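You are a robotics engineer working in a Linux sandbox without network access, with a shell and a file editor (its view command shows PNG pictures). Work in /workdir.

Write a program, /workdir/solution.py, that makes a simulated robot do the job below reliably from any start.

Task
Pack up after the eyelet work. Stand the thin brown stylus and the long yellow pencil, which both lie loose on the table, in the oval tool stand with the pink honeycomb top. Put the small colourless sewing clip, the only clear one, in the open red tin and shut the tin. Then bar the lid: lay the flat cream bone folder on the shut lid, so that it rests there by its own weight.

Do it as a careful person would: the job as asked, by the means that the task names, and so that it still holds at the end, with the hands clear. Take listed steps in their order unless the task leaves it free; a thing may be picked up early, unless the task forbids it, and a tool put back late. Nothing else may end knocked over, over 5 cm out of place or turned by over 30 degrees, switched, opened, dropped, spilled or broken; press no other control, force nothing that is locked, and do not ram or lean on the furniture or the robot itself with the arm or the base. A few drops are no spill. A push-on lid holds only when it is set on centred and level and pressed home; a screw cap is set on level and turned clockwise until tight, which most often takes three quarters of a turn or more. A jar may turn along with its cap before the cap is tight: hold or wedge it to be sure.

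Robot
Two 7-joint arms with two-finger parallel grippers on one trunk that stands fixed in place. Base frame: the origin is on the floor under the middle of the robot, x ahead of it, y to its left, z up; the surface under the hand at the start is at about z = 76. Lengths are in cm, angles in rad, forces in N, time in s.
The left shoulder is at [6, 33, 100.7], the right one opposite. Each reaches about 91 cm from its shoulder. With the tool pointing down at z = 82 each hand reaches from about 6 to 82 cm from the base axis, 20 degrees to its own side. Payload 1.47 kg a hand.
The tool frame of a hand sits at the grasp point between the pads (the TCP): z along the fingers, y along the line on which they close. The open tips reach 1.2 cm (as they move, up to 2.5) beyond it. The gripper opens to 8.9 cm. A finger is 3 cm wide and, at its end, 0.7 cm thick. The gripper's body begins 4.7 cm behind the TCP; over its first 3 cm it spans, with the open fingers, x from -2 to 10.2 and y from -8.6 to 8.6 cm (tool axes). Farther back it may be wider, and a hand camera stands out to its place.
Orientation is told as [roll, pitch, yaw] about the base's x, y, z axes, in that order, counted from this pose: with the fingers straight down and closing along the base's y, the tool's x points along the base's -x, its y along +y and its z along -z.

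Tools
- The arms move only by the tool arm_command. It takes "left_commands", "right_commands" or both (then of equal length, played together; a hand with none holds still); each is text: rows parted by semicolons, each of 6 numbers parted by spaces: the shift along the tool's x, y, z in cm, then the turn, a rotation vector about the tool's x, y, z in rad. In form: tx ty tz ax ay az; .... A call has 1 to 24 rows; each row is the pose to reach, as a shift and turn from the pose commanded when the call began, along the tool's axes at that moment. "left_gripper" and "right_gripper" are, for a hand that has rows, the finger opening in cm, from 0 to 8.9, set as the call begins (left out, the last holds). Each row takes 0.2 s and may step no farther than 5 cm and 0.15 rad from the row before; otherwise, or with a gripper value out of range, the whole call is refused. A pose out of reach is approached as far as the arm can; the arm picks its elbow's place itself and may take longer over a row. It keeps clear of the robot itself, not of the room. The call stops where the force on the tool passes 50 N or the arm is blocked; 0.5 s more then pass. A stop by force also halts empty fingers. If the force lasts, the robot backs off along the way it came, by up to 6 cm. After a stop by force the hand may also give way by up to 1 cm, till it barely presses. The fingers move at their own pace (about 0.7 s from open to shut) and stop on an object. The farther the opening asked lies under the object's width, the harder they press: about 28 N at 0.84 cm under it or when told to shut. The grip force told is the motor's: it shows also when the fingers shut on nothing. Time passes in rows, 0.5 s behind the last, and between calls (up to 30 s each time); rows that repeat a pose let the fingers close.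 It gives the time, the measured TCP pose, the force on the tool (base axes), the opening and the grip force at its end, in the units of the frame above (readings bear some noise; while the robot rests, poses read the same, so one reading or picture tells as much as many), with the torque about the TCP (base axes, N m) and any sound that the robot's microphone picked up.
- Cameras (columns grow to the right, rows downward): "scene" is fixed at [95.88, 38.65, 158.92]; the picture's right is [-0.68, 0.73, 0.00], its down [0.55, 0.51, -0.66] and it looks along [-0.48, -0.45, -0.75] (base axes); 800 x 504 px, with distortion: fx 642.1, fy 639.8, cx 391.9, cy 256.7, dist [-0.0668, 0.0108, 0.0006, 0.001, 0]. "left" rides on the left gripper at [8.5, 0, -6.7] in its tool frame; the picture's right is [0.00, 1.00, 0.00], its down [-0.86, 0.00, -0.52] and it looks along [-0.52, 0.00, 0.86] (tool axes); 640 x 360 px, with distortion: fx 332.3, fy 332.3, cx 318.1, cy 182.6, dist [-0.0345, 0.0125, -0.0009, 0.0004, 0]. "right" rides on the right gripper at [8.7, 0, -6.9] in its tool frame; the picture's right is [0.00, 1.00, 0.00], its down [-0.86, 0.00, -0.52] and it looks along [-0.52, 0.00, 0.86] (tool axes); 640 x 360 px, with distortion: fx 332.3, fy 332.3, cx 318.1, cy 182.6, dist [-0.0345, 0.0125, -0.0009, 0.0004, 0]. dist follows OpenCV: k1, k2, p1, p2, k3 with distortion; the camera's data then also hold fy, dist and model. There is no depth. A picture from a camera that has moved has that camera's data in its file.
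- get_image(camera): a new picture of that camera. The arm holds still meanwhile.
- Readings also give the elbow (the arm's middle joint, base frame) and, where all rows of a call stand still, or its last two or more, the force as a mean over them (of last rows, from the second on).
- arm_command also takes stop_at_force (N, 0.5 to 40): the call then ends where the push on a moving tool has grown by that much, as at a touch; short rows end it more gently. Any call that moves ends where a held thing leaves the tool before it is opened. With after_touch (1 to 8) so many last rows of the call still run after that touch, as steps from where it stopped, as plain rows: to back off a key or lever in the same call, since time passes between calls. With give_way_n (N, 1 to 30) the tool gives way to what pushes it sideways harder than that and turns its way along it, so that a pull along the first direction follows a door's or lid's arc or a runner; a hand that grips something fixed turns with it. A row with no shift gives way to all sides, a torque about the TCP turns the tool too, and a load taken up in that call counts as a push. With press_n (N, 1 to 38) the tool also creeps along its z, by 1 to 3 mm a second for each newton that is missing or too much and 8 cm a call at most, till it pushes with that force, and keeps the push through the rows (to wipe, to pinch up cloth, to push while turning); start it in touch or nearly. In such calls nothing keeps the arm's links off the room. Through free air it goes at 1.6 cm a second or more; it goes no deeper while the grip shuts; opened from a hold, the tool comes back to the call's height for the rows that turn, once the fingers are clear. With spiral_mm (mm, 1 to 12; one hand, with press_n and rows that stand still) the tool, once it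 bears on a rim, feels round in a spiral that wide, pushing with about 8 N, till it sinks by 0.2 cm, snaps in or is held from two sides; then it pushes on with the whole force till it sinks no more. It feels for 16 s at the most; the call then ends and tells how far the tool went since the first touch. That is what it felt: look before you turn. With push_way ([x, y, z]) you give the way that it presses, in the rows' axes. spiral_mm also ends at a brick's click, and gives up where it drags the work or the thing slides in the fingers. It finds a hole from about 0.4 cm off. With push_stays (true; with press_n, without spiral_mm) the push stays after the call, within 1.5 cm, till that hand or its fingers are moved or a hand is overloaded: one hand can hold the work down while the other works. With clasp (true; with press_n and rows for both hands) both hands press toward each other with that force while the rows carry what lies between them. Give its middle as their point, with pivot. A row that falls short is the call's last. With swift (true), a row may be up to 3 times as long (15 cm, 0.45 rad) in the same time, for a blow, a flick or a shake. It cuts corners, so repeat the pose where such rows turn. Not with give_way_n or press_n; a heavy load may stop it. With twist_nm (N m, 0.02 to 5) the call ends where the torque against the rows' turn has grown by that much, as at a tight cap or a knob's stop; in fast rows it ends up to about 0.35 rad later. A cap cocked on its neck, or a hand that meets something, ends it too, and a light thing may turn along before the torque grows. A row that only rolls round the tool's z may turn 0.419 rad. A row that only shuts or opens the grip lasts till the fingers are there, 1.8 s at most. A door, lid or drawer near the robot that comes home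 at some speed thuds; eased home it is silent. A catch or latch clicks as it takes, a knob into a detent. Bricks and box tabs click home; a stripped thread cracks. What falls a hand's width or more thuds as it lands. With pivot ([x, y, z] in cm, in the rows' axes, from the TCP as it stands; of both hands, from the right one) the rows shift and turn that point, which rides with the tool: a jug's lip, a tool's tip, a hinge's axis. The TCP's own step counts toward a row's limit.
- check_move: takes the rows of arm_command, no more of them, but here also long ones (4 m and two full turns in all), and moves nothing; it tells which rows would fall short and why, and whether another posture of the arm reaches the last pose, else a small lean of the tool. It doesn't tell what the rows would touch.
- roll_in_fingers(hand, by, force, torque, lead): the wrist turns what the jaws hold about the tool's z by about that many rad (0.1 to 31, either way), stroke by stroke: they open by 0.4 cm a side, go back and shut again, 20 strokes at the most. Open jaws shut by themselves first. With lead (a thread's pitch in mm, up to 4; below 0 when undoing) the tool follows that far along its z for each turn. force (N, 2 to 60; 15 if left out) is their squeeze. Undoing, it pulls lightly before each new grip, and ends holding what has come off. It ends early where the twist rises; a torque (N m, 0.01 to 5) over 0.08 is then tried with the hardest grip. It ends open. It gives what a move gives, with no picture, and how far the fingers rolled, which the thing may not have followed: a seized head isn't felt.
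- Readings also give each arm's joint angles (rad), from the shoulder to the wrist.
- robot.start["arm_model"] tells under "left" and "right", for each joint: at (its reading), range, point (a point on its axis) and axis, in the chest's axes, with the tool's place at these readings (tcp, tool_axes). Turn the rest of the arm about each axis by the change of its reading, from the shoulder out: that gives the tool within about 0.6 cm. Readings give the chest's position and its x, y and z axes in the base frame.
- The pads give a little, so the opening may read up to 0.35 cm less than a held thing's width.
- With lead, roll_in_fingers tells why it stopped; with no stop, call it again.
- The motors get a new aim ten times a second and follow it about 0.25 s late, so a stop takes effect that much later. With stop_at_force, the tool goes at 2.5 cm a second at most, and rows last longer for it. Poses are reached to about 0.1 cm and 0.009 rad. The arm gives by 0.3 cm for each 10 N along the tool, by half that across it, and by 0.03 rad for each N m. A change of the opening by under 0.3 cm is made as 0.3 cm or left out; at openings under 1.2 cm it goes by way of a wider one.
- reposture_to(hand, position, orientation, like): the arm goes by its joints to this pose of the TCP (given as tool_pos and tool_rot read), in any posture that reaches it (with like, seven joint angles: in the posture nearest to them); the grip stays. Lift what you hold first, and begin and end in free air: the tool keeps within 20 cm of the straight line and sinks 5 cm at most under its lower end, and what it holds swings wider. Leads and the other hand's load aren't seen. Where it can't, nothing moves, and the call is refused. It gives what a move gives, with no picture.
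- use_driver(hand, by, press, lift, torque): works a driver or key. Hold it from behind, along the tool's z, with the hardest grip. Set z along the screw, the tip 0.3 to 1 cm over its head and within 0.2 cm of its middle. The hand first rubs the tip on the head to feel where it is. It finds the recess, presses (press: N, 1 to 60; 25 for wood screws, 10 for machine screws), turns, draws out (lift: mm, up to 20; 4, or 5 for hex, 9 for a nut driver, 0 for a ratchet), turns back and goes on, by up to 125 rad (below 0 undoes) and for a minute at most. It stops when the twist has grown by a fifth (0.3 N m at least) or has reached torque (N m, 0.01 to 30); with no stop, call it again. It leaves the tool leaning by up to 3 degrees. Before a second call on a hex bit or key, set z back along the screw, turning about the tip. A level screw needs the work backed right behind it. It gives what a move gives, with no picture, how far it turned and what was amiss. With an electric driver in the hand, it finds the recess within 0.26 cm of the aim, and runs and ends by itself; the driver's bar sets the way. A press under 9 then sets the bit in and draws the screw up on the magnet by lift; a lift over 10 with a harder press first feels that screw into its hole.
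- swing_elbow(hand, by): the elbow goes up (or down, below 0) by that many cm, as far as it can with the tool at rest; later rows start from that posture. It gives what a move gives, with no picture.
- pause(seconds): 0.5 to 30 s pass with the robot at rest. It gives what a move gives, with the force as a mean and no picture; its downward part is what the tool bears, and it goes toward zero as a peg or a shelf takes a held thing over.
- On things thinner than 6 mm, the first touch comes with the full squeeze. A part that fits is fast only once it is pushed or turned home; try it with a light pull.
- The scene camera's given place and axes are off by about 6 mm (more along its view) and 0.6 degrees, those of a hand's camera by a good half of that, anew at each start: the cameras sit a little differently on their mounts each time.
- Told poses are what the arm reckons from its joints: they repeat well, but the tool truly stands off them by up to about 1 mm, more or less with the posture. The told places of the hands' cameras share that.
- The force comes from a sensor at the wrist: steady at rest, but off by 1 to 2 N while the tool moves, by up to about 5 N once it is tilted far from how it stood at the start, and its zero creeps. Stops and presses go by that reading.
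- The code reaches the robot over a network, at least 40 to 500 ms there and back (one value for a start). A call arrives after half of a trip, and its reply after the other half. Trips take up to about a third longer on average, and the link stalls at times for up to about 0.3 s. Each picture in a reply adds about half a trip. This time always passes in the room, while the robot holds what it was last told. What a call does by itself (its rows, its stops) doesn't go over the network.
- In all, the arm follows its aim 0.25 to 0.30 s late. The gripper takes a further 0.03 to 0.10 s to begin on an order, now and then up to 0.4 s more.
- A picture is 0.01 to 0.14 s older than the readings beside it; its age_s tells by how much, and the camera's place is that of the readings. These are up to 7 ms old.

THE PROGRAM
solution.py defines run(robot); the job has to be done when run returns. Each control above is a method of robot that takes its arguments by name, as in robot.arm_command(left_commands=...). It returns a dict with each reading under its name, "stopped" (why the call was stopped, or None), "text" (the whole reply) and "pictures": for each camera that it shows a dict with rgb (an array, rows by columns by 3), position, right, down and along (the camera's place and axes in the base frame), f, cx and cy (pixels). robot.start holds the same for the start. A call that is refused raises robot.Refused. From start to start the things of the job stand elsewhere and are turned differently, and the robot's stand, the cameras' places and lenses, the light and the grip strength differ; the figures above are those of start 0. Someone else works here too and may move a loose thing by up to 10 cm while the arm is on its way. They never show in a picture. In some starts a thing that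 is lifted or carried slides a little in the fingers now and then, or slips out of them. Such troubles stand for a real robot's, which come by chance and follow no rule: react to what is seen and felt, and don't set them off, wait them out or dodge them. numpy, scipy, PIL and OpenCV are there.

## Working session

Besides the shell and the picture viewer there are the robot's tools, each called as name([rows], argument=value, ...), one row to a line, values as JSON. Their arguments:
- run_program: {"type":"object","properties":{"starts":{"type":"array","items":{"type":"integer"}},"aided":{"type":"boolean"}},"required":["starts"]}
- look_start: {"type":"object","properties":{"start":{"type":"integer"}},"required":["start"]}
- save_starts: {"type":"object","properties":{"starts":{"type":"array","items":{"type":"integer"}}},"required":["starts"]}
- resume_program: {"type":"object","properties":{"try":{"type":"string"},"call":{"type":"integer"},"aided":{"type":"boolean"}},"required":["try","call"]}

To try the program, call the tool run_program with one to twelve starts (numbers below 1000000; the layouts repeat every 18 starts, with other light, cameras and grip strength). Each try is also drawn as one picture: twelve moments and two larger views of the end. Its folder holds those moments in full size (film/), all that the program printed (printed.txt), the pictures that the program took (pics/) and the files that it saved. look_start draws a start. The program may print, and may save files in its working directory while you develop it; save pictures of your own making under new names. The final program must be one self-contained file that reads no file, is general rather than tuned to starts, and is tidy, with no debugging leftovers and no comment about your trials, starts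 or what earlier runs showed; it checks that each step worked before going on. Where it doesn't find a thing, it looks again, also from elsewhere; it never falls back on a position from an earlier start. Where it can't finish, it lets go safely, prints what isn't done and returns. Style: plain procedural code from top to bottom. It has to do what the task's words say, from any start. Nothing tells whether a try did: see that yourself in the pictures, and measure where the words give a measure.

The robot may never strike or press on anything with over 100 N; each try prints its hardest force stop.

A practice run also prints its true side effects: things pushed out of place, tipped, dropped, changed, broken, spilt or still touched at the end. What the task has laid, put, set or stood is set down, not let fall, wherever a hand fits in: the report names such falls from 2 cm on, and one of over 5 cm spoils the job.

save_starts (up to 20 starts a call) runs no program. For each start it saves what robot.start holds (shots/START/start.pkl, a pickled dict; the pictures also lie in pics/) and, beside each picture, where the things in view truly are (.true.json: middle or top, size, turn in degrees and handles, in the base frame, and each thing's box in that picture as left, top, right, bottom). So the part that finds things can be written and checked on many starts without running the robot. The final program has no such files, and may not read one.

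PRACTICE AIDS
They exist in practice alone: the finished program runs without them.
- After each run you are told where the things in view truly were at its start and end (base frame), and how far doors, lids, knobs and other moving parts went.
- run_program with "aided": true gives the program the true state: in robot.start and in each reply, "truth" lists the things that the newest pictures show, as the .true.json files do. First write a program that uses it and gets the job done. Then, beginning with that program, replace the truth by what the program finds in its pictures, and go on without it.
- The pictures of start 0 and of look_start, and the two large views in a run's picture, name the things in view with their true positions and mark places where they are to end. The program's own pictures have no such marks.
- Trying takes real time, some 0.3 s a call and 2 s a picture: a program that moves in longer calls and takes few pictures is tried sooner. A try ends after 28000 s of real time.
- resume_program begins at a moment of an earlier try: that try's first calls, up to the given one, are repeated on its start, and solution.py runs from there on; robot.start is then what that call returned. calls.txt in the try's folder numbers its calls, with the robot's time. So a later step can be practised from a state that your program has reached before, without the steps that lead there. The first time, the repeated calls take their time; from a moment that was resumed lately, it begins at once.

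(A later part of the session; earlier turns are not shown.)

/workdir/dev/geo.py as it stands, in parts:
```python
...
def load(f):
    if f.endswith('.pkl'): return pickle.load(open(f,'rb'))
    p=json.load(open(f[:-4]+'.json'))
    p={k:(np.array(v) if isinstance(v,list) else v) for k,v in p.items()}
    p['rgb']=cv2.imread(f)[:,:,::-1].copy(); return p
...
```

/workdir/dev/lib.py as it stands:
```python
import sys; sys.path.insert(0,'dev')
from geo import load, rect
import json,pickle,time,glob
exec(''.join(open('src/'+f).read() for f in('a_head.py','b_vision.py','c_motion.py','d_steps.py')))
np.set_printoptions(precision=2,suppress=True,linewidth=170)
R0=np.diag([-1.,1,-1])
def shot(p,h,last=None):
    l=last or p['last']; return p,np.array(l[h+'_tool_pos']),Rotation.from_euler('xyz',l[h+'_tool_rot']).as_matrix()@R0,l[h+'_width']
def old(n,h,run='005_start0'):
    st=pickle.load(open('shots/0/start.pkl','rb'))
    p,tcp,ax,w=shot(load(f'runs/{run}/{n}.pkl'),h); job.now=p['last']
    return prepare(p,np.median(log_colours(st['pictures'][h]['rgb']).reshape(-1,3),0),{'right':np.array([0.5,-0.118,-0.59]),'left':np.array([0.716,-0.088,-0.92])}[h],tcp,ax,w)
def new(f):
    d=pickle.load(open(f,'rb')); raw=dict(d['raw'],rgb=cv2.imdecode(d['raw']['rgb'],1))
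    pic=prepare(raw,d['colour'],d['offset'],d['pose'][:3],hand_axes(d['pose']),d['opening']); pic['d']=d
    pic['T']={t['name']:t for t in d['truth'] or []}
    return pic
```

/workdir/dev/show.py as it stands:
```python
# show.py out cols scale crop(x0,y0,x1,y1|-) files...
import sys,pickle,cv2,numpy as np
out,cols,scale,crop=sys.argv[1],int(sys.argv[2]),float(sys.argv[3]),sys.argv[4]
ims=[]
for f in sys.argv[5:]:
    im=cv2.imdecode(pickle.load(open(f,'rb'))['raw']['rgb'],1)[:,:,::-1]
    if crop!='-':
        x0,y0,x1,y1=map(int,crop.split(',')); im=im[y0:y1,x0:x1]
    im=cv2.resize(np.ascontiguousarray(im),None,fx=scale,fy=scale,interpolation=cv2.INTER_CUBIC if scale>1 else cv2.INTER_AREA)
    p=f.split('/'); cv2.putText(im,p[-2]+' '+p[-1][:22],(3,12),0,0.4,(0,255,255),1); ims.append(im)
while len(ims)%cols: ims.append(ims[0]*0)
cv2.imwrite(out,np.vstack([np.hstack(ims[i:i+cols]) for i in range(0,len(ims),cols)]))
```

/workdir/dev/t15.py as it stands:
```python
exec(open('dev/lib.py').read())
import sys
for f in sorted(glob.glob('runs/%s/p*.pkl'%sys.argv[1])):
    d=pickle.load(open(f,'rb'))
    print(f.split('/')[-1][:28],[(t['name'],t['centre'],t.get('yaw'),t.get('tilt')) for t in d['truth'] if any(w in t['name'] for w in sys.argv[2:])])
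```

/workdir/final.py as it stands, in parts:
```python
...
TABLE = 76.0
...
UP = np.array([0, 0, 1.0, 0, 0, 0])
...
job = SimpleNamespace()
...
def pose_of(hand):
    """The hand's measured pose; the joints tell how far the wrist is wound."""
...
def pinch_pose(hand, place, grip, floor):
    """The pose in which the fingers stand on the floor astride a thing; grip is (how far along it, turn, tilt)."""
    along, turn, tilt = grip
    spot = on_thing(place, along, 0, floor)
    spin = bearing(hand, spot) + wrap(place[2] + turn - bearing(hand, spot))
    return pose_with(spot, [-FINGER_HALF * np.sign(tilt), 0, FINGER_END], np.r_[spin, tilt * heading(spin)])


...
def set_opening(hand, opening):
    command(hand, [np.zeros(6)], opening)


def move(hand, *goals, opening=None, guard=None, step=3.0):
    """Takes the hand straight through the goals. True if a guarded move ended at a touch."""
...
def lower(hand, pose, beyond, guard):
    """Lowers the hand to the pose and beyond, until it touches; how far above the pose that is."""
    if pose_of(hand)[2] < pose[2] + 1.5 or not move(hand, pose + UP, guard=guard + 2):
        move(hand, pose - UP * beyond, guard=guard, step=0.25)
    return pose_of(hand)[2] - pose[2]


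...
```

```bash
cd /workdir; for s in 1 2 4 6 7 8 10 11 12 13 14; do echo == $s; python dev/t15.py 010_start$s pear | grep pear | cut -c1-120 | uniq -f1 | sed -n '1p;$p'; done; python dev/t15.py 010_start10 strip manila chad | grep "(" | cut -c1-420 | sed -n '1,2p;$p'; python - <<'E'
import json,glob
d=json.load(open(glob.glob('shots/0/pics/*scene*.true.json')[0]))
for t in (d if isinstance(d,list) else d['things']):
    print({k:v for k,v in t.items() if k not in('box','handles')})
E
```

```text
== 1
p02_survey-look.pkl [('pear card', [67.5, -16.8, 77.6], 23.0, 22)]
p40_rod_stands-look.pkl [('pear card', [67.3, -16.4, 77.5], 21.0, 22)]
== 2
p02_survey-look.pkl [('pear card', [72.5, -16.8, 77.6], 23.0, 22)]
p33_rod_stands-look.pkl [('pear card', [71.9, -16.0, 76.6], 19.0, 5)]
== 4
p02_survey-look.pkl [('pear card', [72.5, -11.8, 77.6], 23.0, 22)]
p02_survey-look.pkl [('pear card', [72.5, -11.8, 77.6], 23.0, 22)]
== 6
p02_survey-look.pkl [('pear card', [72.5, -21.8, 77.6], 23.0, 22)]
p29_lay_folder-follow.pkl [('pear card', [72.4, -21.7, 77.5], 22.0, 22)]
== 7
p02_survey-look.pkl [('pear card', [72.5, -26.8, 77.6], 23.0, 22)]
p39_rod_stands-look.pkl [('pear card', [72.5, -26.8, 77.5], 22.0, 22)]
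== 8
p02_survey-look.pkl [('pear card', [67.5, -21.8, 77.6], 23.0, 22)]
p02_survey-look.pkl [('pear card', [67.5, -21.8, 77.6], 23.0, 22)]
== 10
p02_survey-look.pkl [('pear card', [82.5, -16.8, 77.6], 23.0, 22)]
p27_rod_stands-look.pkl [('pear card', [82.4, -16.5, 77.5], 22.0, 21)]
== 11
p02_survey-look.pkl [('pear card', [72.5, -21.8, 77.6], 23.0, 22)]
p02_survey-look.pkl [('pear card', [72.5, -21.8, 77.6], 23.0, 22)]
== 12
p04_stand_rod-find-look.pkl [('pear card', [82.5, -31.8, 77.6], 23.0, 22)]
p30_rod_stands-look.pkl [('pear card', [82.5, -31.7, 77.5], 22.0, 22)]
== 13
p04_stand_rod-find-look.pkl [('pear card', [82.5, -31.8, 77.6], 23.0, 22)]
p25_rod_stands-look.pkl [('pear card', [82.3, -31.6, 76.4], 14.0, 2)]
== 14
p04_stand_rod-find-look.pkl [('pear card', [67.5, -31.8, 77.6], 23.0, 22)]
p27_lay_folder-find-look.pkl [('pear card', [67.4, -31.5, 77.5], 22.0, 21)]
{'name': 'pencil', 'centre': [42.5, -21.8, 76.4], 'size': [0.7, 0.7, 15.0], 'yaw': -90.0, 'tilt': 90, 'foot_top_z': [76.0, 76.7]}
{'name': 'tool stand', 'centre': [60.0, -8.0, 77.7], 'size': [10.3, 5.4, 3.4], 'yaw': -90.0, 'tilt': 0, 'foot_top_z': [76.0, 79.4]}
{'name': 'embossing stylus', 'centre': [41.0, -0.9, 76.3], 'size': [0.6, 0.6, 13.0], 'yaw': -90.0, 'tilt': 90, 'foot_top_z': [76.0, 76.6]}
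{'name': 'sewing clip', 'centre': [56.0, 22.0, 76.3], 'size': [2.7, 1.0, 0.6], 'yaw': -90.0, 'tilt': 0, 'foot_top_z': [76.0, 76.6]}
{'name': 'eyelet tin', 'centre': [55.0, 10.0, 76.5], 'size': [7.4, 6.5, 1.0], 'yaw': -90.0, 'tilt': 0, 'foot_top_z': [76.0, 77.0]}
{'name': 'tin lid', 'centre': [55.0, 15.4, 80.4], 'moves': 'turns', 'axis': [-1.0, 0.0, 0.0], 'pivot': [55.0, 13.7, 77.1], 'now': 115.0, 'shut_open': [0.0, 115.0]}
{'name': 'bone folder', 'centre': [78.6, -16.1, 76.5], 'size': [14.5, 1.8, 0.6], 'yaw': -174.0, 'tilt': 0, 'foot_top_z': [76.2, 76.8]}
{'name': 'clip jaw', 'centre': [56.0, 21.8, 76.6], 'moves': 'turns', 'axis': [-1.0, 0.0, 0.0], 'pivot': [56.0, 22.4, 76.5], 'now': -0.0, 'shut_open': [0.0, 32.0]}
{'name': 'eyelet', 'centre': [55.0, 12.2, 76.3], 'size': [0.8, 0.8, 0.4], 'yaw': -53.0, 'tilt': 0, 'foot_top_z': [76.1, 76.6]}
{'name': 'eyelet', 'centre': [53.8, 10.0, 76.3], 'size': [0.8, 0.8, 0.4], 'yaw': -53.0, 'tilt': 0, 'foot_top_z': [76.1, 76.6]}
{'name': 'eyelet', 'centre': [55.9, 11.1, 76.3], 'size': [0.8, 0.8, 0.4], 'yaw': -53.0, 'tilt': 0, 'foot_top_z': [76.1, 76.6]}
{'name': 'eyelet', 'centre': [55.7, 8.9, 76.3], 'size': [0.8, 0.8, 0.4], 'yaw': -53.0, 'tilt': 0, 'foot_top_z': [76.1, 76.6]}
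{'name': 'eyelet', 'centre': [55.3, 7.8, 76.3], 'size': [0.8, 0.8, 0.4], 'yaw': -53.0, 'tilt': 0, 'foot_top_z': [76.1, 76.6]}
{'name': 'plain gift tag', 'centre': [68.3, 36.5, 76.0], 'size': [6.3, 3.7, 0.0], 'yaw': 121.0, 'tilt': 0, 'foot_top_z': [76.0, 76.0]}
{'name': 'tag end', 'centre': [70.6, 37.9, 76.0], 'moves': 'turns', 'axis': [0.51, -0.86, 0.0], 'pivot': [69.8, 37.5, 76.0], 'now': 0.0, 'shut_open': [0.0, 80.0]}
```

```bash
cd /workdir; awk '/PIC p29/{f=1} f' runs/010_start10/printed.txt | sed -e 's/ J \[[^]]*\]//' | cut -c1-190 | head -75 | grep -v "guesses/look/travel/move\|match ('stand\|fit_lat"; for s in 1 2 4 6 7 8 9 10 11 12 13 14; do grep -A1 "pinch/lower/move" runs/010_start$s/printed.txt | grep -B1 "^ *lower" | awk '/pinch/{split($2,a,"/"); n=a[1]"/"a[2]} /^ *lower/{printf "%s:%s ", substr(n,1,5), $2}'; echo; done
```

```text
  PIC p29_stand_rod-find-look offset [ 0.59 -0.01 -0.24] real 702
     recognise ('stand', array([65.08, -2.99,  1.56]), ([65.0, -3.0, 77.7], -90.0, 0))
   340.8 stand_rod/find/guesses/look/travel/park/travel/move r 1 [60.53 -5.3  98.47  0.47  0.55  0.28] w 8.89 F [0.5, 0.1, -0.3]   
   343.8 stand_rod/find/guesses/look/travel/park/travel/move r 12 [ 34.85 -37.87  99.99   0.    -0.     0.  ] w 8.89 F [0.1, 0.0, 0.1]   
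  PIC p30_stand_rod-find-guesses-look offset [-0.13 -0.12  0.35] real 713
     match ('stylus', array([24.1 , 20.27,  1.58]), 0.47)
   350.6 stand_rod/find/guesses/look/travel/park/travel/move l 8 [35.01 38.07 99.9   0.    0.   -0.  ] w 8.89 F [0.2, -0.5, -0.9]   
  PIC p31_stand_rod-find-guesses-look offset [ 0.59 -0.01 -0.24] real 724
     match ('stylus', array([ 41.42, -10.2 ,   1.73]), 0.13)
  PIC p32_stand_rod-find-guesses-look offset [ 0.59 -0.01 -0.24] real 729
     match ('stylus', array([61.51, 14.43,  0.  ]), 0.26)
   361.6 stand_rod/find/guesses/look/travel/park/travel/move r 12 [ 34.93 -38.    99.78  -0.     0.01   0.01] w 8.89 F [-0.1, -0.1, -0.1]   
  PIC p33_stand_rod-find-guesses-look offset [-0.16 -0.13  0.39] real 740
     match ('stylus', array([64.52, -4.1 ,  1.56]), 0.48)
   369.0 stand_rod/find/look/travel/park/travel/move l 10 [34.91 37.95 99.76  0.    0.01 -0.01] w 8.89 F [0.0, -0.4, -1.1]   
   372.1 stand_rod/find/look/travel/move r 12 [60.19 -6.14 98.44  0.46  0.53  0.26] w 8.89 F [0.2, 0.2, 0.0]   
   373.9 stand_rod/find/look/travel/move r 1 [60.2  -6.29 97.52  0.46  0.53  0.26] w 8.89 F [0.5, 0.1, -0.1]   
  PIC p34_stand_rod-find-look offset [ 0.59 -0.01 -0.24] real 753
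     match ('stylus', array([65.62, -2.23,  1.95]), 0.41)
     recognise ('stylus', None, ([65.0, -2.3, 82.4], 172.0, 23))
   375.7 stand_rod/find/guesses/look/travel/park/travel/move r 1 [60.25 -6.24 98.46  0.46  0.53  0.26] w 8.89 F [0.4, 0.0, -0.3]   
   378.7 stand_rod/find/guesses/look/travel/park/travel/move r 12 [ 35.03 -38.02 100.     0.01   0.01   0.01] w 8.89 F [-0.5, 0.0, 0.2]   
  PIC p35_stand_rod-find-guesses-look offset [-0.16 -0.13  0.39] real 763
     match ('stylus', array([66.33, -6.83,  1.85]), 0.53)
   385.0 stand_rod/find/look/travel/park/travel/move l 8 [34.88 37.96 99.9   0.    0.    0.  ] w 8.89 F [-0.1, -0.5, -1.1]   
   388.9 stand_rod/find/look/travel/move r 12 [ 62.27 -15.01  98.43  -0.39   0.55   0.23] w 8.89 F [0.5, 0.1, -0.2]   
   390.6 stand_rod/find/look/travel/move r 1 [ 62.22 -14.93  96.13  -0.39   0.56   0.24] w 8.89 F [0.2, -0.2, -0.1]   
  PIC p36_stand_rod-find-look offset [ 0.59 -0.01 -0.24] real 776
     match ('stylus', array([64.54,  1.95,  1.37]), 0.29)
     recognise ('stylus', None, ([65.0, -2.3, 82.4], 172.0, 23))
  PIC p37_stand_rod-find-guesses-look offset [ 0.59 -0.01 -0.24] real 787
     match ('stylus', array([70.34, -7.57,  2.8 ]), 0.11)
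  PIC p38_stand_rod-find-guesses-look offset [ 0.59 -0.01 -0.24] real 796
     match ('stylus', array([68.8 , -5.92,  2.16]), 0.92)
   404.0 stand_rod/find/look/travel/move r 1 [58.04 -2.43 99.67  1.3   0.6   0.25] w 8.89 F [0.7, 0.0, -0.3]   
   405.1 stand_rod/find/look/travel/move r 2 [59.48 -3.73 99.77  1.21  0.59  0.25] w 8.89 F [0.2, 0.0, 0.1]   
   407.3 stand_rod/find/look/travel/move r 2 [59.39 -3.63 95.82  1.21  0.59  0.25] w 8.89 F [0.2, -0.4, -0.1]   
  PIC p39_stand_rod-find-look offset [ 0.59 -0.01 -0.24] real 806
     match ('stylus', array([68.41, -5.73,  2.13]), 0.91)
     recognise ('stylus', array([67.8 , -4.77,  2.13]), ([65.0, -2.3, 82.4], 172.0, 23))
     laying_place [55.08 -2.99  1.48]
     plan ('left', (3, 3.141592653589793, 0.6), array([55.08, -2.99,  1.48]))
   409.9 stand_rod/lay_rod/pinch/travel/park/travel/move r 2 [59.39 -3.65 99.7   1.2   0.59  0.25] w 8.89 F [0.3, -0.6, -0.1]   
   413.8 stand_rod/lay_rod/pinch/travel/park/travel/move r 16 [ 35.18 -38.16  99.99   0.01   0.     0.01] w 8.89 F [0.0, -0.2, 0.1]   
   417.8 stand_rod/lay_rod/pinch/travel/move l 16 [66.03 -2.13 98.44 -1.01  0.32 -0.51] w 2.0 F [-0.5, 0.4, -1.2]   
  MOVED pencil [64.3, -6.7, 83.9] 165.0 -> [63.5, -7.5, 83.6] 151.0 17
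  MOVED embossing stylus [65.0, -2.3, 82.4] 172.0 -> [65.5, -2.9, 82.5] 159.0 27
   424.0 stand_rod/lay_rod/pinch/travel/move l 6 [66.4  -1.74 86.04 -1.01  0.33 -0.51] w 2.0 F [-0.1, 1.6, 0.0] stopped in row  
Trouble: the hand met something on its way down
   425.7 rod_stands/look/travel/move l 5 [66.31 -1.85 98.33 -1.01  0.32 -0.51] w 2.0 F [-0.9, 0.3, -1.2]   
   427.6 rod_stands/look/travel/move l 6 [ 50.2   -5.85 103.67  -0.72   0.43  -0.38] w 8.89 F [-1.3, -0.1, -0.9]   
  PIC p40_rod_stands-look offset [-0.16 -0.13  0.39] real 837
   429.8 rod_stands/look/travel/move l 6 [ 60.8   11.59 103.61  -0.37   0.52  -0.2 ] w 8.89 F [-1.2, -0.2, -1.5]   
  PIC p41_rod_stands-look offset [-0.16 -0.13  0.39] real 841
     recognise ('stand', array([65.35, -3.18,  1.46]), ([65.3, -3.4, 77.7], -96.0, 0))
     standing_rod ('stylus', (array([65.52, -1.59, 79.4 ]), array([65.32, -5.19, 89.4 ]), np.float32(0.7737578)), ([65.3, -2.7, 82.4], 170.0, 23))
   433.4 rod_stands/look/travel/move l 6 [ 50.31  -5.97 103.63  -0.72   0.43  -0.38] w 8.89 F [-0.7, 0.4, -1.0]   
  PIC p42_rod_stands-look offset [-0.16 -0.13  0.39] real 849
   435.6 rod_stands/look/travel/move l 6 [ 61.08  11.44 103.62  -0.37   0.53  -0.21] w 8.89 F [-1.0, 0.0, -1.2]   
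  PIC p43_rod_stands-look offset [-0.16 -0.13  0.39] real 854
stand:-0.04 stand:-0.01 stand:0.03 stand:-0.0 put_c:0.02 put_c:0.03 put_c:0.01 put_c:0.02 lay_f:-0.03 stand:3.15 stand:2.56 
stand:-0.01 stand:-0.0 stand:-0.01 stand:-0.02 put_c:0.0 lay_f:-0.11 lay_f:-0.1 lay_f:-0.08 
stand:0.0 stand:-0.01 stand:-0.01 stand:-0.01 put_c:-0.01 put_c:-0.03 put_c:-0.03 lay_f:-0.09 
stand:-0.01 stand:-0.03 stand:0.0 stand:-0.02 put_c:0.01 put_c:0.03 lay_f:-0.1 
stand:0.02 stand:0.01 stand:0.04 stand:0.05 put_c:0.01 put_c:0.01 put_c:0.01 put_c:-0.01 lay_f:-0.02 
stand:0.01 stand:0.02 stand:0.01 stand:0.03 put_c:-0.02 
stand:-0.04 stand:0.01 stand:0.02 stand:0.01 put_c:-0.04 put_c:-0.06 put_c:-0.04 put_c:-0.02 lay_f:-0.05 lay_f:-0.05 lay_f:-0.04 lay_f:-0.03 lay_f:-0.03 lay_f:0.03 
stand:0.01 stand:0.01 stand:0.0 stand:0.01 put_c:-0.47 lay_f:-0.06 
stand:0.05 stand:0.05 stand:0.02 stand:0.02 put_c:-0.0 put_c:0.01 put_c:0.02 put_c:0.02 put_c:0.02 put_c:-0.01 
stand:-0.05 stand:-0.05 stand:-0.05 stand:-0.06 put_c:-0.49 lay_f:-0.17 lay_f:-0.15 
stand:-0.02 stand:-0.03 stand:-0.03 stand:-0.02 put_c:-0.48 lay_f:-0.14 
stand:0.03 stand:0.05 stand:0.05 stand:0.01 put_c:0.03 lay_f:0.41 lay_f:-0.01 
```

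```bash
cd /workdir; awk '/PIC p24/{f=1} /PIC p26/{f=0} f' runs/010_start10/printed.txt | sed -e 's/ J \[[^]]*\]//' | cut -c1-190; python - <<'E'
import pickle,glob
first={};last={}
for f in sorted(glob.glob('runs/010_start10/p*.pkl')):
    d=pickle.load(open(f,'rb'))
    for t in d['truth']:
        k=t['name']; 
        if any(w in k for w in('strip','scrap','chad','mat')):
            first.setdefault(k,set()).add((f[17:20],tuple(t['centre']),t.get('yaw'),t.get('tilt')))
for k,v in first.items():
    seen={}
    for p,c,y,t in sorted(v): seen.setdefault((c,y,t),p)
    print(k,[(p,)+q for q,p in seen.items()][:8])
E
python dev/show.py dev/m0.png 2 1 - runs/010_start10/p24* runs/010_start10/p32*
```

```text
  PIC p24_lay_folder-find-look offset [ 0.59 -0.01 -0.24] real 605
     match ('folder', array([ 83.52, -11.16,   3.24]), 0.82)
     recognise ('folder', array([ 83.52, -11.16,   3.24]), ([83.6, -11.1, 76.5], -174.0, 0))
     plan ('right', (np.float64(3.5), 3.141592653589793, 0.45), array([60.01, 15.07,  3.15]))
   294.4 lay_folder/pinch/travel/move r 1 [ 75.36 -13.37  95.69   0.28   0.77   0.22] w 8.89 F [1.1, -0.2, -0.5]   
   296.2 lay_folder/pinch/travel/move r 6 [ 80.38 -11.52  95.83   0.1    0.45   0.05] w 3.28 F [0.4, -0.2, -0.2]   
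   302.8 lay_folder/pinch/travel/move r 5 [ 80.27 -11.48  83.15   0.1    0.45   0.04] w 3.28 F [0.6, -0.1, -0.4]   
   304.7 lay_folder/pinch/lower/move r 2 [ 80.24 -11.53  80.12   0.1    0.45   0.04] w 3.28 F [0.7, -0.1, 0.0]   
   306.6 lay_folder/pinch/lower/move r 7 [ 80.26 -11.49  79.06   0.1    0.44   0.04] w 3.28 F [0.8, -0.2, 0.1] stopped in row  
     lower -0.06
   307.8 lay_folder/pinch/set_opening r 1 [ 80.25 -11.5   79.11   0.1    0.44   0.04] w 1.85 F [0.5, 0.1, 0.3]   
   309.3 lay_folder/pinch/move r 4 [ 80.28 -11.52  80.53   0.1    0.44   0.04] w 1.85 F [0.2, 0.1, -0.8]  ['heard: thud, thud'] ([83.7, -11.2, 77.9], -174.0, 0)
   311.1 lay_folder/travel/move r 5 [ 80.32 -11.53  87.16   0.1    0.44   0.05] w 1.85 F [0.6, -0.4, -0.7]   ([83.7, -11.2, 84.5], -174.0, 0)
   315.0 lay_folder/travel/move r 16 [56.84 14.93 86.97  0.01  0.45  0.01] w 1.85 F [0.9, -0.6, -0.5]   ([60.3, 14.9, 84.4], -179.0, 1)
   315.9 lay_folder/travel/move r 1 [56.66 15.18 87.06  0.01  0.45  0.01] w 1.85 F [0.7, -0.1, -0.8]   ([60.1, 15.2, 84.5], -179.0, 1)
  PIC p25_lay_folder-follow offset [ 0.59 -0.01 -0.24] real 666
     match ('shut tin', array([60.13, 14.87,  1.57]), 0.52)
     recognise ('shut tin', array([60.13, 14.87,  1.57]), ([60.1, 15.0, 76.5], -90.0, 0))
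   319.5 lay_folder/lower/move r 3 [56.87 14.82 80.99  0.01  0.45  0.  ] w 1.85 F [0.4, -0.3, -1.0]   ([60.3, 14.8, 78.4], -179.0, 1)
   321.6 lay_folder/lower/move r 7 [56.96 14.86 80.14  0.01  0.45  0.  ] w 1.85 F [0.6, -0.2, 0.1] stopped in row  ([60.4, 14.9, 77.5], -179.0, 1)
     lower 0.07
   322.7 lay_folder/let_go/set_opening r 1 [56.96 14.86 80.13  0.01  0.45  0.  ] w 3.19 F [0.6, -0.3, -0.5]   
   324.0 folder_on_lid/look/travel/move r 3 [56.9  14.8  86.64  0.01  0.45  0.  ] w 3.19 F [0.9, -0.4, -0.4]   
   326.8 folder_on_lid/look/travel/move r 10 [55.57 10.77 91.01  0.72  0.52  0.46] w 8.89 F [0.6, -0.1, -0.4]   
```

View /workdir/dev/m0.png

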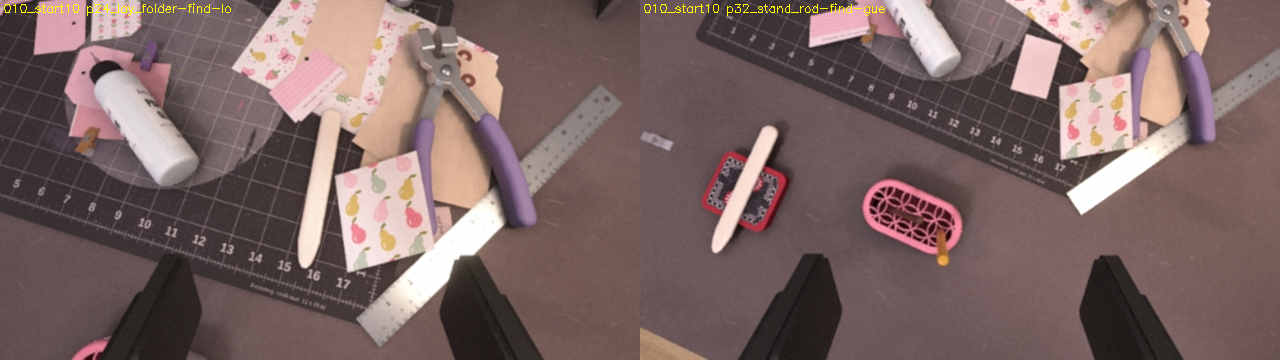

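```bash
cd /workdir; R=runs/010_start; python dev/show.py dev/m0.png 3 2.6 230,20,420,190 ${R}10/p24* ${R}13/p22* ${R}12/p24* $(ls ${R}4/*lay_folder-find* | head -1) $(ls ${R}6/*lay_folder-find* | head -1) $(ls ${R}7/*lay_folder-find* | head -1); grep -l thud runs/*/printed.txt; grep thud runs/010*/printed.txt | sed -e 's/ J \[[^]]*\]//' | cut -c1-200; ls ${R}10/film
```

```text
runs/010_start10/printed.txt
runs/010_start10/printed.txt:   309.3 lay_folder/pinch/move r 4 [ 80.28 -11.52  80.53   0.1    0.44   0.04] w 1.85 F [0.2, 0.1, -0.8]  ['heard: thud, thud'] ([83.7, -11.2, 77.9], -174.0, 0)
00_0s.png
01_36s.png
02_57s.png
03_87s.png
04_104s.png
05_137s.png
06_164s.png
07_207s.png
08_248s.png
09_311s.png
10_372s.png
11_441s.png
```

View /workdir/dev/m0.png

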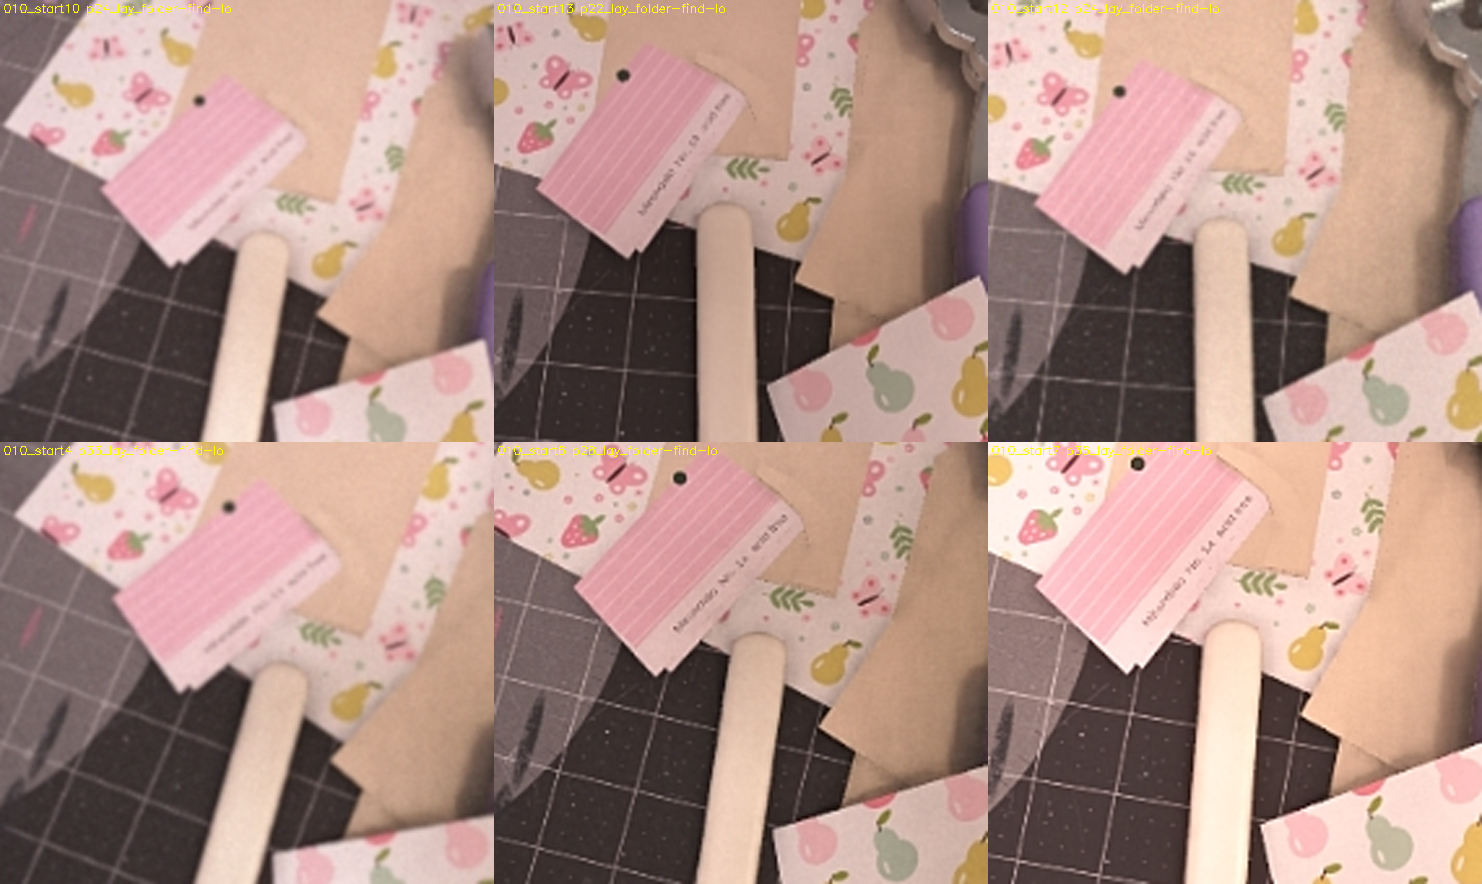

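```bash
cd /workdir; grep -n " 29[0-9]\.\| 30[0-9]\.\| 31[0-2]\." runs/010_start10/calls.txt | cut -c1-170; cat dev/x1.py | head -40
```

```text
142:142 291.2 s arm_command
143:143 291.3 s get_image
144:144 294.4 s arm_command
145:145 296.2 s arm_command
146:146 302.8 s arm_command
147:147 304.7 s arm_command
148:148 306.6 s arm_command
149:149 307.8 s arm_command
150:150 309.3 s arm_command
151:151 311.1 s arm_command

def tr(tag, name='embossing stylus'):
    r = job.robot.get_image(camera='right')
    T = {t['name']: t for t in r.get('truth') or []}
    print(tag, job.now['right_wrist_force'], [(n, T[n]['centre'], T[n]['yaw'], T[n]['tilt']) for n in (name, 'tool stand') if n in T])
def run(robot):
    job.robot, job.now, job.load = robot, dict(robot.start), None
    hand = 'right'
    tr('start')
    pose = pose_of(hand) + UP * 0.3
    move(hand, pose, step=0.2)
    for d in ([0,-0.3],[0,-0.6],[0,0],[0,0.4],[0,0.8],[0,1.2],[0,0.8],[0.4,0.8],[0.8,0.8],[0,0.8],[-0.4,0.8],[-0.8,0.8]):
        move(hand, pose + np.r_[d,0,0,0,0], step=0.15)
        tr(str(d))
```

```bash
cd /workdir; cat > dev/x1.py <<'E'

def tr(tag):
    r = job.robot.get_image(camera='right')
    cv2.imwrite('x_%s.png' % tag, r['pictures']['right']['rgb'][:, :, ::-1])
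    T = {t['name']: t for t in r.get('truth') or []}
    print(tag, np.round(pose_of('right'), 3), job.now['right_width'], job.now['right_wrist_force'], job.now.get('right_torque'), [l for l in job.now['text'].split('\n') if 'heard' in l], [(n, T[n]['centre'], T[n]['yaw'], T[n]['tilt']) for n in ('bone folder', 'pear card') if n in T])
def run(robot):
    job.robot, job.now, job.load = robot, dict(robot.start), None
    hand = 'right'
    tr('0')
    set_opening(hand, 0)
    tr('1')
    job.now.update(robot.pause(seconds=1))
    tr('2')
    pose = pose_of(hand)
    for k, h in enumerate((0.15, 0.5, 1.5)):
        move(hand, pose + UP * h, step=0.5)
        tr(str(3 + k))
E
cat final.py dev/x1.py > solution.py
```

```text
(no output)
```

resume_program(try="010_start10", call=148, aided=true)

```text
start 10: the program ran to its end; ended at 314 s after 11 calls; force stops 0; side effects: bone folder is still touched; picture: runs/011_start10/film.png
truly, at the start (base frame, cm): pencil middle [47.5, -16.7, 76.4], turned -90.0 degrees; tool stand middle [65.0, -3.0, 77.7], turned -90.0 degrees; embossing stylus middle [46.0, 4.1, 76.3], turned -90.0 degrees; sewing clip middle [61.0, 27.0, 76.3], turned -90.0 degrees; eyelet tin middle [60.0, 15.0, 76.5], turned -90.0 degrees; tin lid middle [60.0, 20.4, 80.4], turned to 115.0 degrees (shut 0.0, open 115.0); bone folder middle [83.6, -11.1, 76.5], turned -174.0 degrees; eyelet middle [60.3, 12.8, 76.3], turned -53.0 degrees; eyelet middle [60.7, 13.9, 76.3], turned -53.0 degrees; eyelet middle [58.8, 15.0, 76.3], turned -53.0 degrees; eyelet middle [60.9, 16.1, 76.3], turned -53.0 degrees; eyelet middle [60.0, 17.2, 76.3], turned -53.0 degrees; clip jaw middle [61.0, 26.8, 76.6], turned to -0.0 degrees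 (shut 0.0, open 32.0); pear card middle [82.5, -16.8, 77.6], turned 23.0 degrees
truly, at the end (base frame, cm): pencil middle [64.3, -6.7, 83.9], turned 165.0 degrees; tool stand middle [65.0, -3.0, 77.7], turned -90.0 degrees; embossing stylus middle [65.0, -2.3, 82.4], turned 172.0 degrees; sewing clip middle [61.0, 27.0, 76.3], turned -90.0 degrees; eyelet tin middle [60.1, 15.0, 76.5], turned -90.0 degrees; tin lid middle [60.1, 15.0, 77.1], turned to -0.0 degrees (shut 0.0, open 115.0); bone folder middle [83.6, -11.2, 78.0], turned -173.0 degrees; pear card middle [82.5, -16.7, 77.6], turned 22.0 degrees; offcut card middle [82.9, -22.1, 76.0], turned 19.0 degrees; punch pliers middle [91.3, -19.7, 77.5], turned 22.0 degrees; offcut card middle [92.7, -7.2, 76.4], turned 154.0 degrees; offcut card middle [92.9, -7.5, 76.4], turned 153.0 degrees; luggage tag middle [92.5, -17.7, 76.3], turned 178.0 degrees; luggage tag middle [93.6, -18.4, 76.4], turned 159.0 degrees; luggage tag middle [91.9, -22.1, 76.3], turned -179.0 degrees; pliers handle middle [91.6, -24.1, 77.4], turned to -0.0 degrees (shut 0.0, open 8.0)
truly, parts that move: tin lid turns from 0 (shut) to 115 (open) degrees: 115 at the start, -0 to 115 on the way, -0 at the end; clip jaw turns from 0 (shut) to 32 (open) degrees: -0 at the start, -0 to 2 on the way, -0 at the end; clip jaw turns from 0 (shut) to 32 (open) degrees: -0 at the start, -0 to -0 on the way, -0 at the end; clip jaw turns from 0 (shut) to 32 (open) degrees: 2 at the start, 2 to 2 on the way, 2 at the end; booklet cover turns from 0 (shut) to 178 (open) degrees: -0 at the start, -0 to -0 on the way, -0 at the end; pliers handle turns from 0 (shut) to 8 (open) degrees: -0 at the start, -0 to -0 on the way, -0 at the end; tag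 end turns from 0 (shut) to 80 (open) degrees: 0 at the start, 0 to 0 on the way, 0 at the end
0 [ 8.028e+01 -1.150e+01  7.907e+01  1.000e-01  4.410e-01  4.400e-02] 3.28 [0.8, -0.2, 0.1] [0.01, 0.06, 0.01] [] [('bone folder', [83.6, -11.1, 76.5], -174.0, 0), ('pear card', [82.5, -16.8, 77.6], 23.0, 22)]
1 [ 8.028e+01 -1.152e+01  7.912e+01  1.000e-01  4.410e-01  4.400e-02] 1.85 [0.5, 0.2, 0.0] [0.0, 0.05, 0.0] [] [('bone folder', [83.6, -11.2, 76.5], -173.0, 0), ('pear card', [82.5, -16.8, 77.6], 22.0, 22)]
2 [ 8.029e+01 -1.154e+01  7.912e+01  1.000e-01  4.410e-01  4.400e-02] 1.85 [0.4, 0.1, -0.3] [-0.01, 0.03, 0.01] [] [('bone folder', [83.6, -11.2, 76.5], -173.0, 0), ('pear card', [82.5, -16.7, 77.6], 22.0, 22)]
3 [ 8.028e+01 -1.153e+01  7.920e+01  1.000e-01  4.410e-01  4.400e-02] 1.85 [0.5, 0.0, -0.6] [0.0, 0.05, 0.01] [] [('bone folder', [83.6, -11.2, 76.6], -173.0, 0), ('pear card', [82.5, -16.7, 77.6], 22.0, 22)]
4 [ 8.029e+01 -1.152e+01  7.965e+01  1.000e-01  4.430e-01  4.400e-02] 1.85 [0.5, 0.0, -0.8] [-0.01, 0.04, 0.0] [] [('bone folder', [83.6, -11.2, 77.0], -173.0, 0), ('pear card', [82.5, -16.7, 77.6], 22.0, 22)]
5 [ 8.029e+01 -1.152e+01  8.066e+01  1.000e-01  4.410e-01  4.400e-02] 1.85 [0.2, 0.1, -0.5] [-0.01, 0.02, 0.0] [] [('bone folder', [83.6, -11.2, 78.0], -173.0, 0), ('pear card', [82.5, -16.7, 77.6], 22.0, 22)]
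```

```bash
cd /workdir; cat > dev/x1.py <<'E'

np.set_printoptions(precision=3, suppress=True)
def tr(tag):
    heard = [l for l in job.now['text'].split('\n') if 'heard' in l]
    r = job.robot.get_image(camera='right')
    cv2.imwrite('x_%s.png' % tag, r['pictures']['right']['rgb'][:, :, ::-1])
    print(tag, pose_of('right'), job.now['right_wrist_force'], heard)
def run(robot):
    job.robot, job.now, job.load = robot, dict(robot.start), None
    hand = 'right'
    set_opening(hand, 0)
    print(job.now['text'])
    move(hand, pose_of(hand) + UP * 1.5, step=0.5)
    tr('1')
    move(hand, pose_of(hand) + UP * 7)
    tr('2')
E
cat final.py dev/x1.py > solution.py
```

```text
(no output)
```

resume_program(try="010_start10", call=148, aided=false)

```text
start 10: the program ran to its end; ended at 311 s after 5 calls; force stops 0; side effects: strip tipped; scrap manila tipped; chad tipped; scrap manila was pushed out of place; chad was pushed out of place; strip was pushed out of place; picture: runs/012_start10/film.png
truly, at the start (base frame, cm): pencil middle [47.5, -16.7, 76.4], turned -90.0 degrees; tool stand middle [65.0, -3.0, 77.7], turned -90.0 degrees; embossing stylus middle [46.0, 4.1, 76.3], turned -90.0 degrees; sewing clip middle [61.0, 27.0, 76.3], turned -90.0 degrees; eyelet tin middle [60.0, 15.0, 76.5], turned -90.0 degrees; tin lid middle [60.0, 20.4, 80.4], turned to 115.0 degrees (shut 0.0, open 115.0); bone folder middle [83.6, -11.1, 76.5], turned -174.0 degrees; eyelet middle [60.3, 12.8, 76.3], turned -53.0 degrees; eyelet middle [60.7, 13.9, 76.3], turned -53.0 degrees; eyelet middle [58.8, 15.0, 76.3], turned -53.0 degrees; eyelet middle [60.9, 16.1, 76.3], turned -53.0 degrees; eyelet middle [60.0, 17.2, 76.3], turned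 -53.0 degrees; clip jaw middle [61.0, 26.8, 76.6], turned to -0.0 degrees (shut 0.0, open 32.0); pear card middle [82.5, -16.8, 77.6], turned 23.0 degrees
truly, at the end (base frame, cm): tool stand middle [65.0, -3.0, 77.7], turned -90.0 degrees; embossing stylus middle [65.0, -2.3, 82.4], turned 172.0 degrees; eyelet tin middle [60.1, 15.0, 76.5], turned -90.0 degrees; tin lid middle [60.1, 15.0, 77.1], turned to -0.0 degrees (shut 0.0, open 115.0); bone folder middle [83.6, -11.2, 84.9], turned -174.0 degrees; pear card middle [82.4, -16.5, 77.5], turned 23.0 degrees; offcut card middle [85.8, -8.6, 76.2], turned -174.0 degrees; offcut card middle [82.9, -22.1, 76.0], turned 19.0 degrees; punch pliers middle [91.3, -19.7, 77.6], turned 22.0 degrees; luggage tag middle [92.5, -17.7, 76.3], turned 178.0 degrees; luggage tag middle [93.6, -18.4, 76.5], turned 159.0 degrees; luggage tag middle [91.9, -22.1, 76.4], turned -179.0 degrees; glue bottle middle [85.1, 6.4, 78.2], turned 146.0 degrees; luggage tag middle [94.8, -18.1, 76.4], turned 176.0 degrees; pliers handle middle [91.6, -24.1, 77.5], turned to -0.0 degrees (shut 0.0, open 8.0); patterned card middle [96.8, -12.1, 76.3], turned -104.0 degrees
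truly, parts that move: tin lid turns from 0 (shut) to 115 (open) degrees: 115 at the start, -0 to 115 on the way, -0 at the end; clip jaw turns from 0 (shut) to 32 (open) degrees: -0 at the start, -0 to -0 on the way, -0 at the end; pliers handle turns from 0 (shut) to 8 (open) degrees: -0 at the start, -0 to -0 on the way, -0 at the end
t: 307.8
left_tool_pos: [35.04, 37.92, 99.97]
left_tool_rot: [-0.005, 0.003, 3.137]
left_wrist_force: [0.2, -0.4, -1.2]
left_mean force: [0.18, -0.28, -1.09]
left_torque: [0.05, 0.0, -0.03]
left_width: 8.89
left_finger_force: 0.1
left_joint angles: [0.312, -0.695, -0.377, 2.503, -0.253, 1.304, 0.08]
left_elbow: [-7.69, 39.5, 126.29]
right_tool_pos: [80.27, -11.51, 79.12]
right_tool_rot: [0.0, 0.445, -3.042]
right_wrist_force: [0.5, 0.1, 0.3]
right_mean force: [0.65, 0.11, 0.36]
right_torque: [0.02, 0.07, 0.0]
right_width: 1.85
right_finger_force: 21.8
right_joint angles: [0.122, 1.037, 0.271, 1.154, -0.531, 0.576, 0.504]
right_elbow: [33.4, -28.2, 111.29]
right joints allow a turn about the tool's z of: [3.142, -3.665]
chest position: [-0.01, -0.0, 100.71]
chest axes: [[1.0, 0.0, 0.0], [0.0, 1.0, 0.0], [0.0, 0.0, 1.0]]
1 [ 80.29  -11.52   80.52    0.1     0.441   0.044] [0.5, -0.1, -1.0] ['heard: thud, thud']
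2 [ 80.23  -11.56   87.44    0.1     0.439   0.044] [0.3, -0.3, -1.1] []
```

```bash
cd /workdir; cat > dev/x1.py <<'E'

np.set_printoptions(precision=3, suppress=True)
def tr(tag):
    print(tag, pose_of('right'), job.now['right_wrist_force'], [l for l in job.now['text'].split('\n') if 'heard' in l])
def run(robot):
    job.robot, job.now, job.load = robot, dict(robot.start), None
    hand = 'right'
    set_opening(hand, 0)
    move(hand, pose_of(hand) + UP * 0.4, step=0.1); tr('a')
    move(hand, pose_of(hand) + UP * 1.1, step=0.5); tr('b')
    move(hand, pose_of(hand) + UP * 7); tr('c')
E
cat final.py dev/x1.py > solution.py
```

```text
(no output)
```

resume_program(try="010_start10", call=148, aided=false)

```text
start 10: the program ran to its end; ended at 312 s after 4 calls; force stops 0; side effects: strip tipped; scrap manila tipped; chad tipped; scrap manila was pushed out of place; chad was pushed out of place; strip was pushed out of place; picture: runs/013_start10/film.png
truly, at the start (base frame, cm): pencil middle [47.5, -16.7, 76.4], turned -90.0 degrees; tool stand middle [65.0, -3.0, 77.7], turned -90.0 degrees; embossing stylus middle [46.0, 4.1, 76.3], turned -90.0 degrees; sewing clip middle [61.0, 27.0, 76.3], turned -90.0 degrees; eyelet tin middle [60.0, 15.0, 76.5], turned -90.0 degrees; tin lid middle [60.0, 20.4, 80.4], turned to 115.0 degrees (shut 0.0, open 115.0); bone folder middle [83.6, -11.1, 76.5], turned -174.0 degrees; eyelet middle [60.3, 12.8, 76.3], turned -53.0 degrees; eyelet middle [60.7, 13.9, 76.3], turned -53.0 degrees; eyelet middle [58.8, 15.0, 76.3], turned -53.0 degrees; eyelet middle [60.9, 16.1, 76.3], turned -53.0 degrees; eyelet middle [60.0, 17.2, 76.3], turned -53.0 degrees; clip jaw middle [61.0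, 26.8, 76.6], turned to -0.0 degrees (shut 0.0, open 32.0); pear card middle [82.5, -16.8, 77.6], turned 23.0 degrees
truly, at the end (base frame, cm): tool stand middle [65.0, -3.0, 77.7], turned -90.0 degrees; embossing stylus middle [65.0, -2.3, 82.4], turned 172.0 degrees; eyelet tin middle [60.1, 15.0, 76.5], turned -90.0 degrees; tin lid middle [60.1, 15.0, 77.1], turned to -0.0 degrees (shut 0.0, open 115.0); bone folder middle [83.7, -11.2, 85.0], turned -174.0 degrees; pear card middle [82.4, -16.5, 77.5], turned 23.0 degrees; offcut card middle [85.9, -8.8, 76.2], turned -172.0 degrees; offcut card middle [82.9, -22.1, 76.0], turned 19.0 degrees; punch pliers middle [91.3, -19.7, 77.6], turned 22.0 degrees; luggage tag middle [92.5, -17.7, 76.3], turned 178.0 degrees; luggage tag middle [93.6, -18.4, 76.5], turned 159.0 degrees; luggage tag middle [91.9, -22.1, 76.4], turned -179.0 degrees; luggage tag middle [94.8, -18.1, 76.4], turned 176.0 degrees; glue bottle middle [85.1, 6.4, 78.2], turned 146.0 degrees; pliers handle middle [91.6, -24.1, 77.5], turned to -0.0 degrees (shut 0.0, open 8.0); patterned card middle [96.8, -12.1, 76.3], turned -104.0 degrees
truly, parts that move: tin lid turns from 0 (shut) to 115 (open) degrees: 115 at the start, -0 to 115 on the way, -0 at the end; clip jaw turns from 0 (shut) to 32 (open) degrees: -0 at the start, -0 to -0 on the way, -0 at the end; pliers handle turns from 0 (shut) to 8 (open) degrees: -0 at the start, -0 to -0 on the way, -0 at the end
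a [ 80.28  -11.51   79.51    0.1     0.443   0.044] [0.1, 0.0, -0.5] ['heard: thud, thud']
b [ 80.28  -11.52   80.6     0.1     0.442   0.044] [0.6, 0.1, -0.7] []
c [ 80.2   -11.52   87.56    0.1     0.443   0.044] [0.7, 0.2, -0.7] []
```

```bash
cd /workdir; cat > dev/x1.py <<'E'

np.set_printoptions(precision=2, suppress=True, linewidth=200)
VAR = 'A'
def heard():
    return [l for l in job.now['text'].split('\n') if 'heard' in l]
def tr():
    r = job.robot.get_image(camera='right')
    T = r['truth']
    f = [t for t in T if t['name'] == 'bone folder'][0]
    return f, [(t['name'][:4], t['centre'], t['yaw'], t['tilt']) for t in T if t['name'] in ('pear card', 'offcut card') and t['centre'][1] > -20], r['pictures']['right']['rgb']
def run(robot):
    job.robot, job.now, job.load = robot, dict(robot.start), None
    hand = 'right'
    rng = np.random.default_rng(1)
    move(hand, pose_of(hand) + UP * 3)
    ims = []
    for k in range(12):
        f, rest, im = tr(); ims.append(im[::2, ::2, ::-1])
        place = np.array([f['centre'][0], f['centre'][1] + rng.uniform(-0.15, 0.15), np.radians(f['yaw']) + rng.uniform(-0.02, 0.02)])
        pose = pinch_pose(hand, place, (3.5, np.pi, 0.45), TABLE + 0.2)
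        move(hand, pose + UP * 1, opening=3.25)
        d = lower(hand, pose, 0.7, 2); h = heard()
        if VAR == 'B':
            move(hand, pose_of(hand) + UP * 0.12); h += heard()
            set_opening(hand, 1.75); h += heard()
        set_opening(hand, 0); h += heard()
        here = pose_of(hand); w = job.now['right_width']
        move(hand, here + UP * 1.5, step=0.5); h += heard()
        lower(hand, here, 0.5, 2); h += heard()
        set_opening(hand, 3.25); h += heard()
        move(hand, here + UP * 3); h += heard()
        print(k, round(d, 2), w, h, f['centre'], f['yaw'], rest)
    cv2.imwrite('x_all.png', np.vstack([np.hstack(ims[i:i + 4]) for i in (0, 4, 8)]))
E
cat final.py dev/x1.py > solution.py
```

```text
(no output)
```

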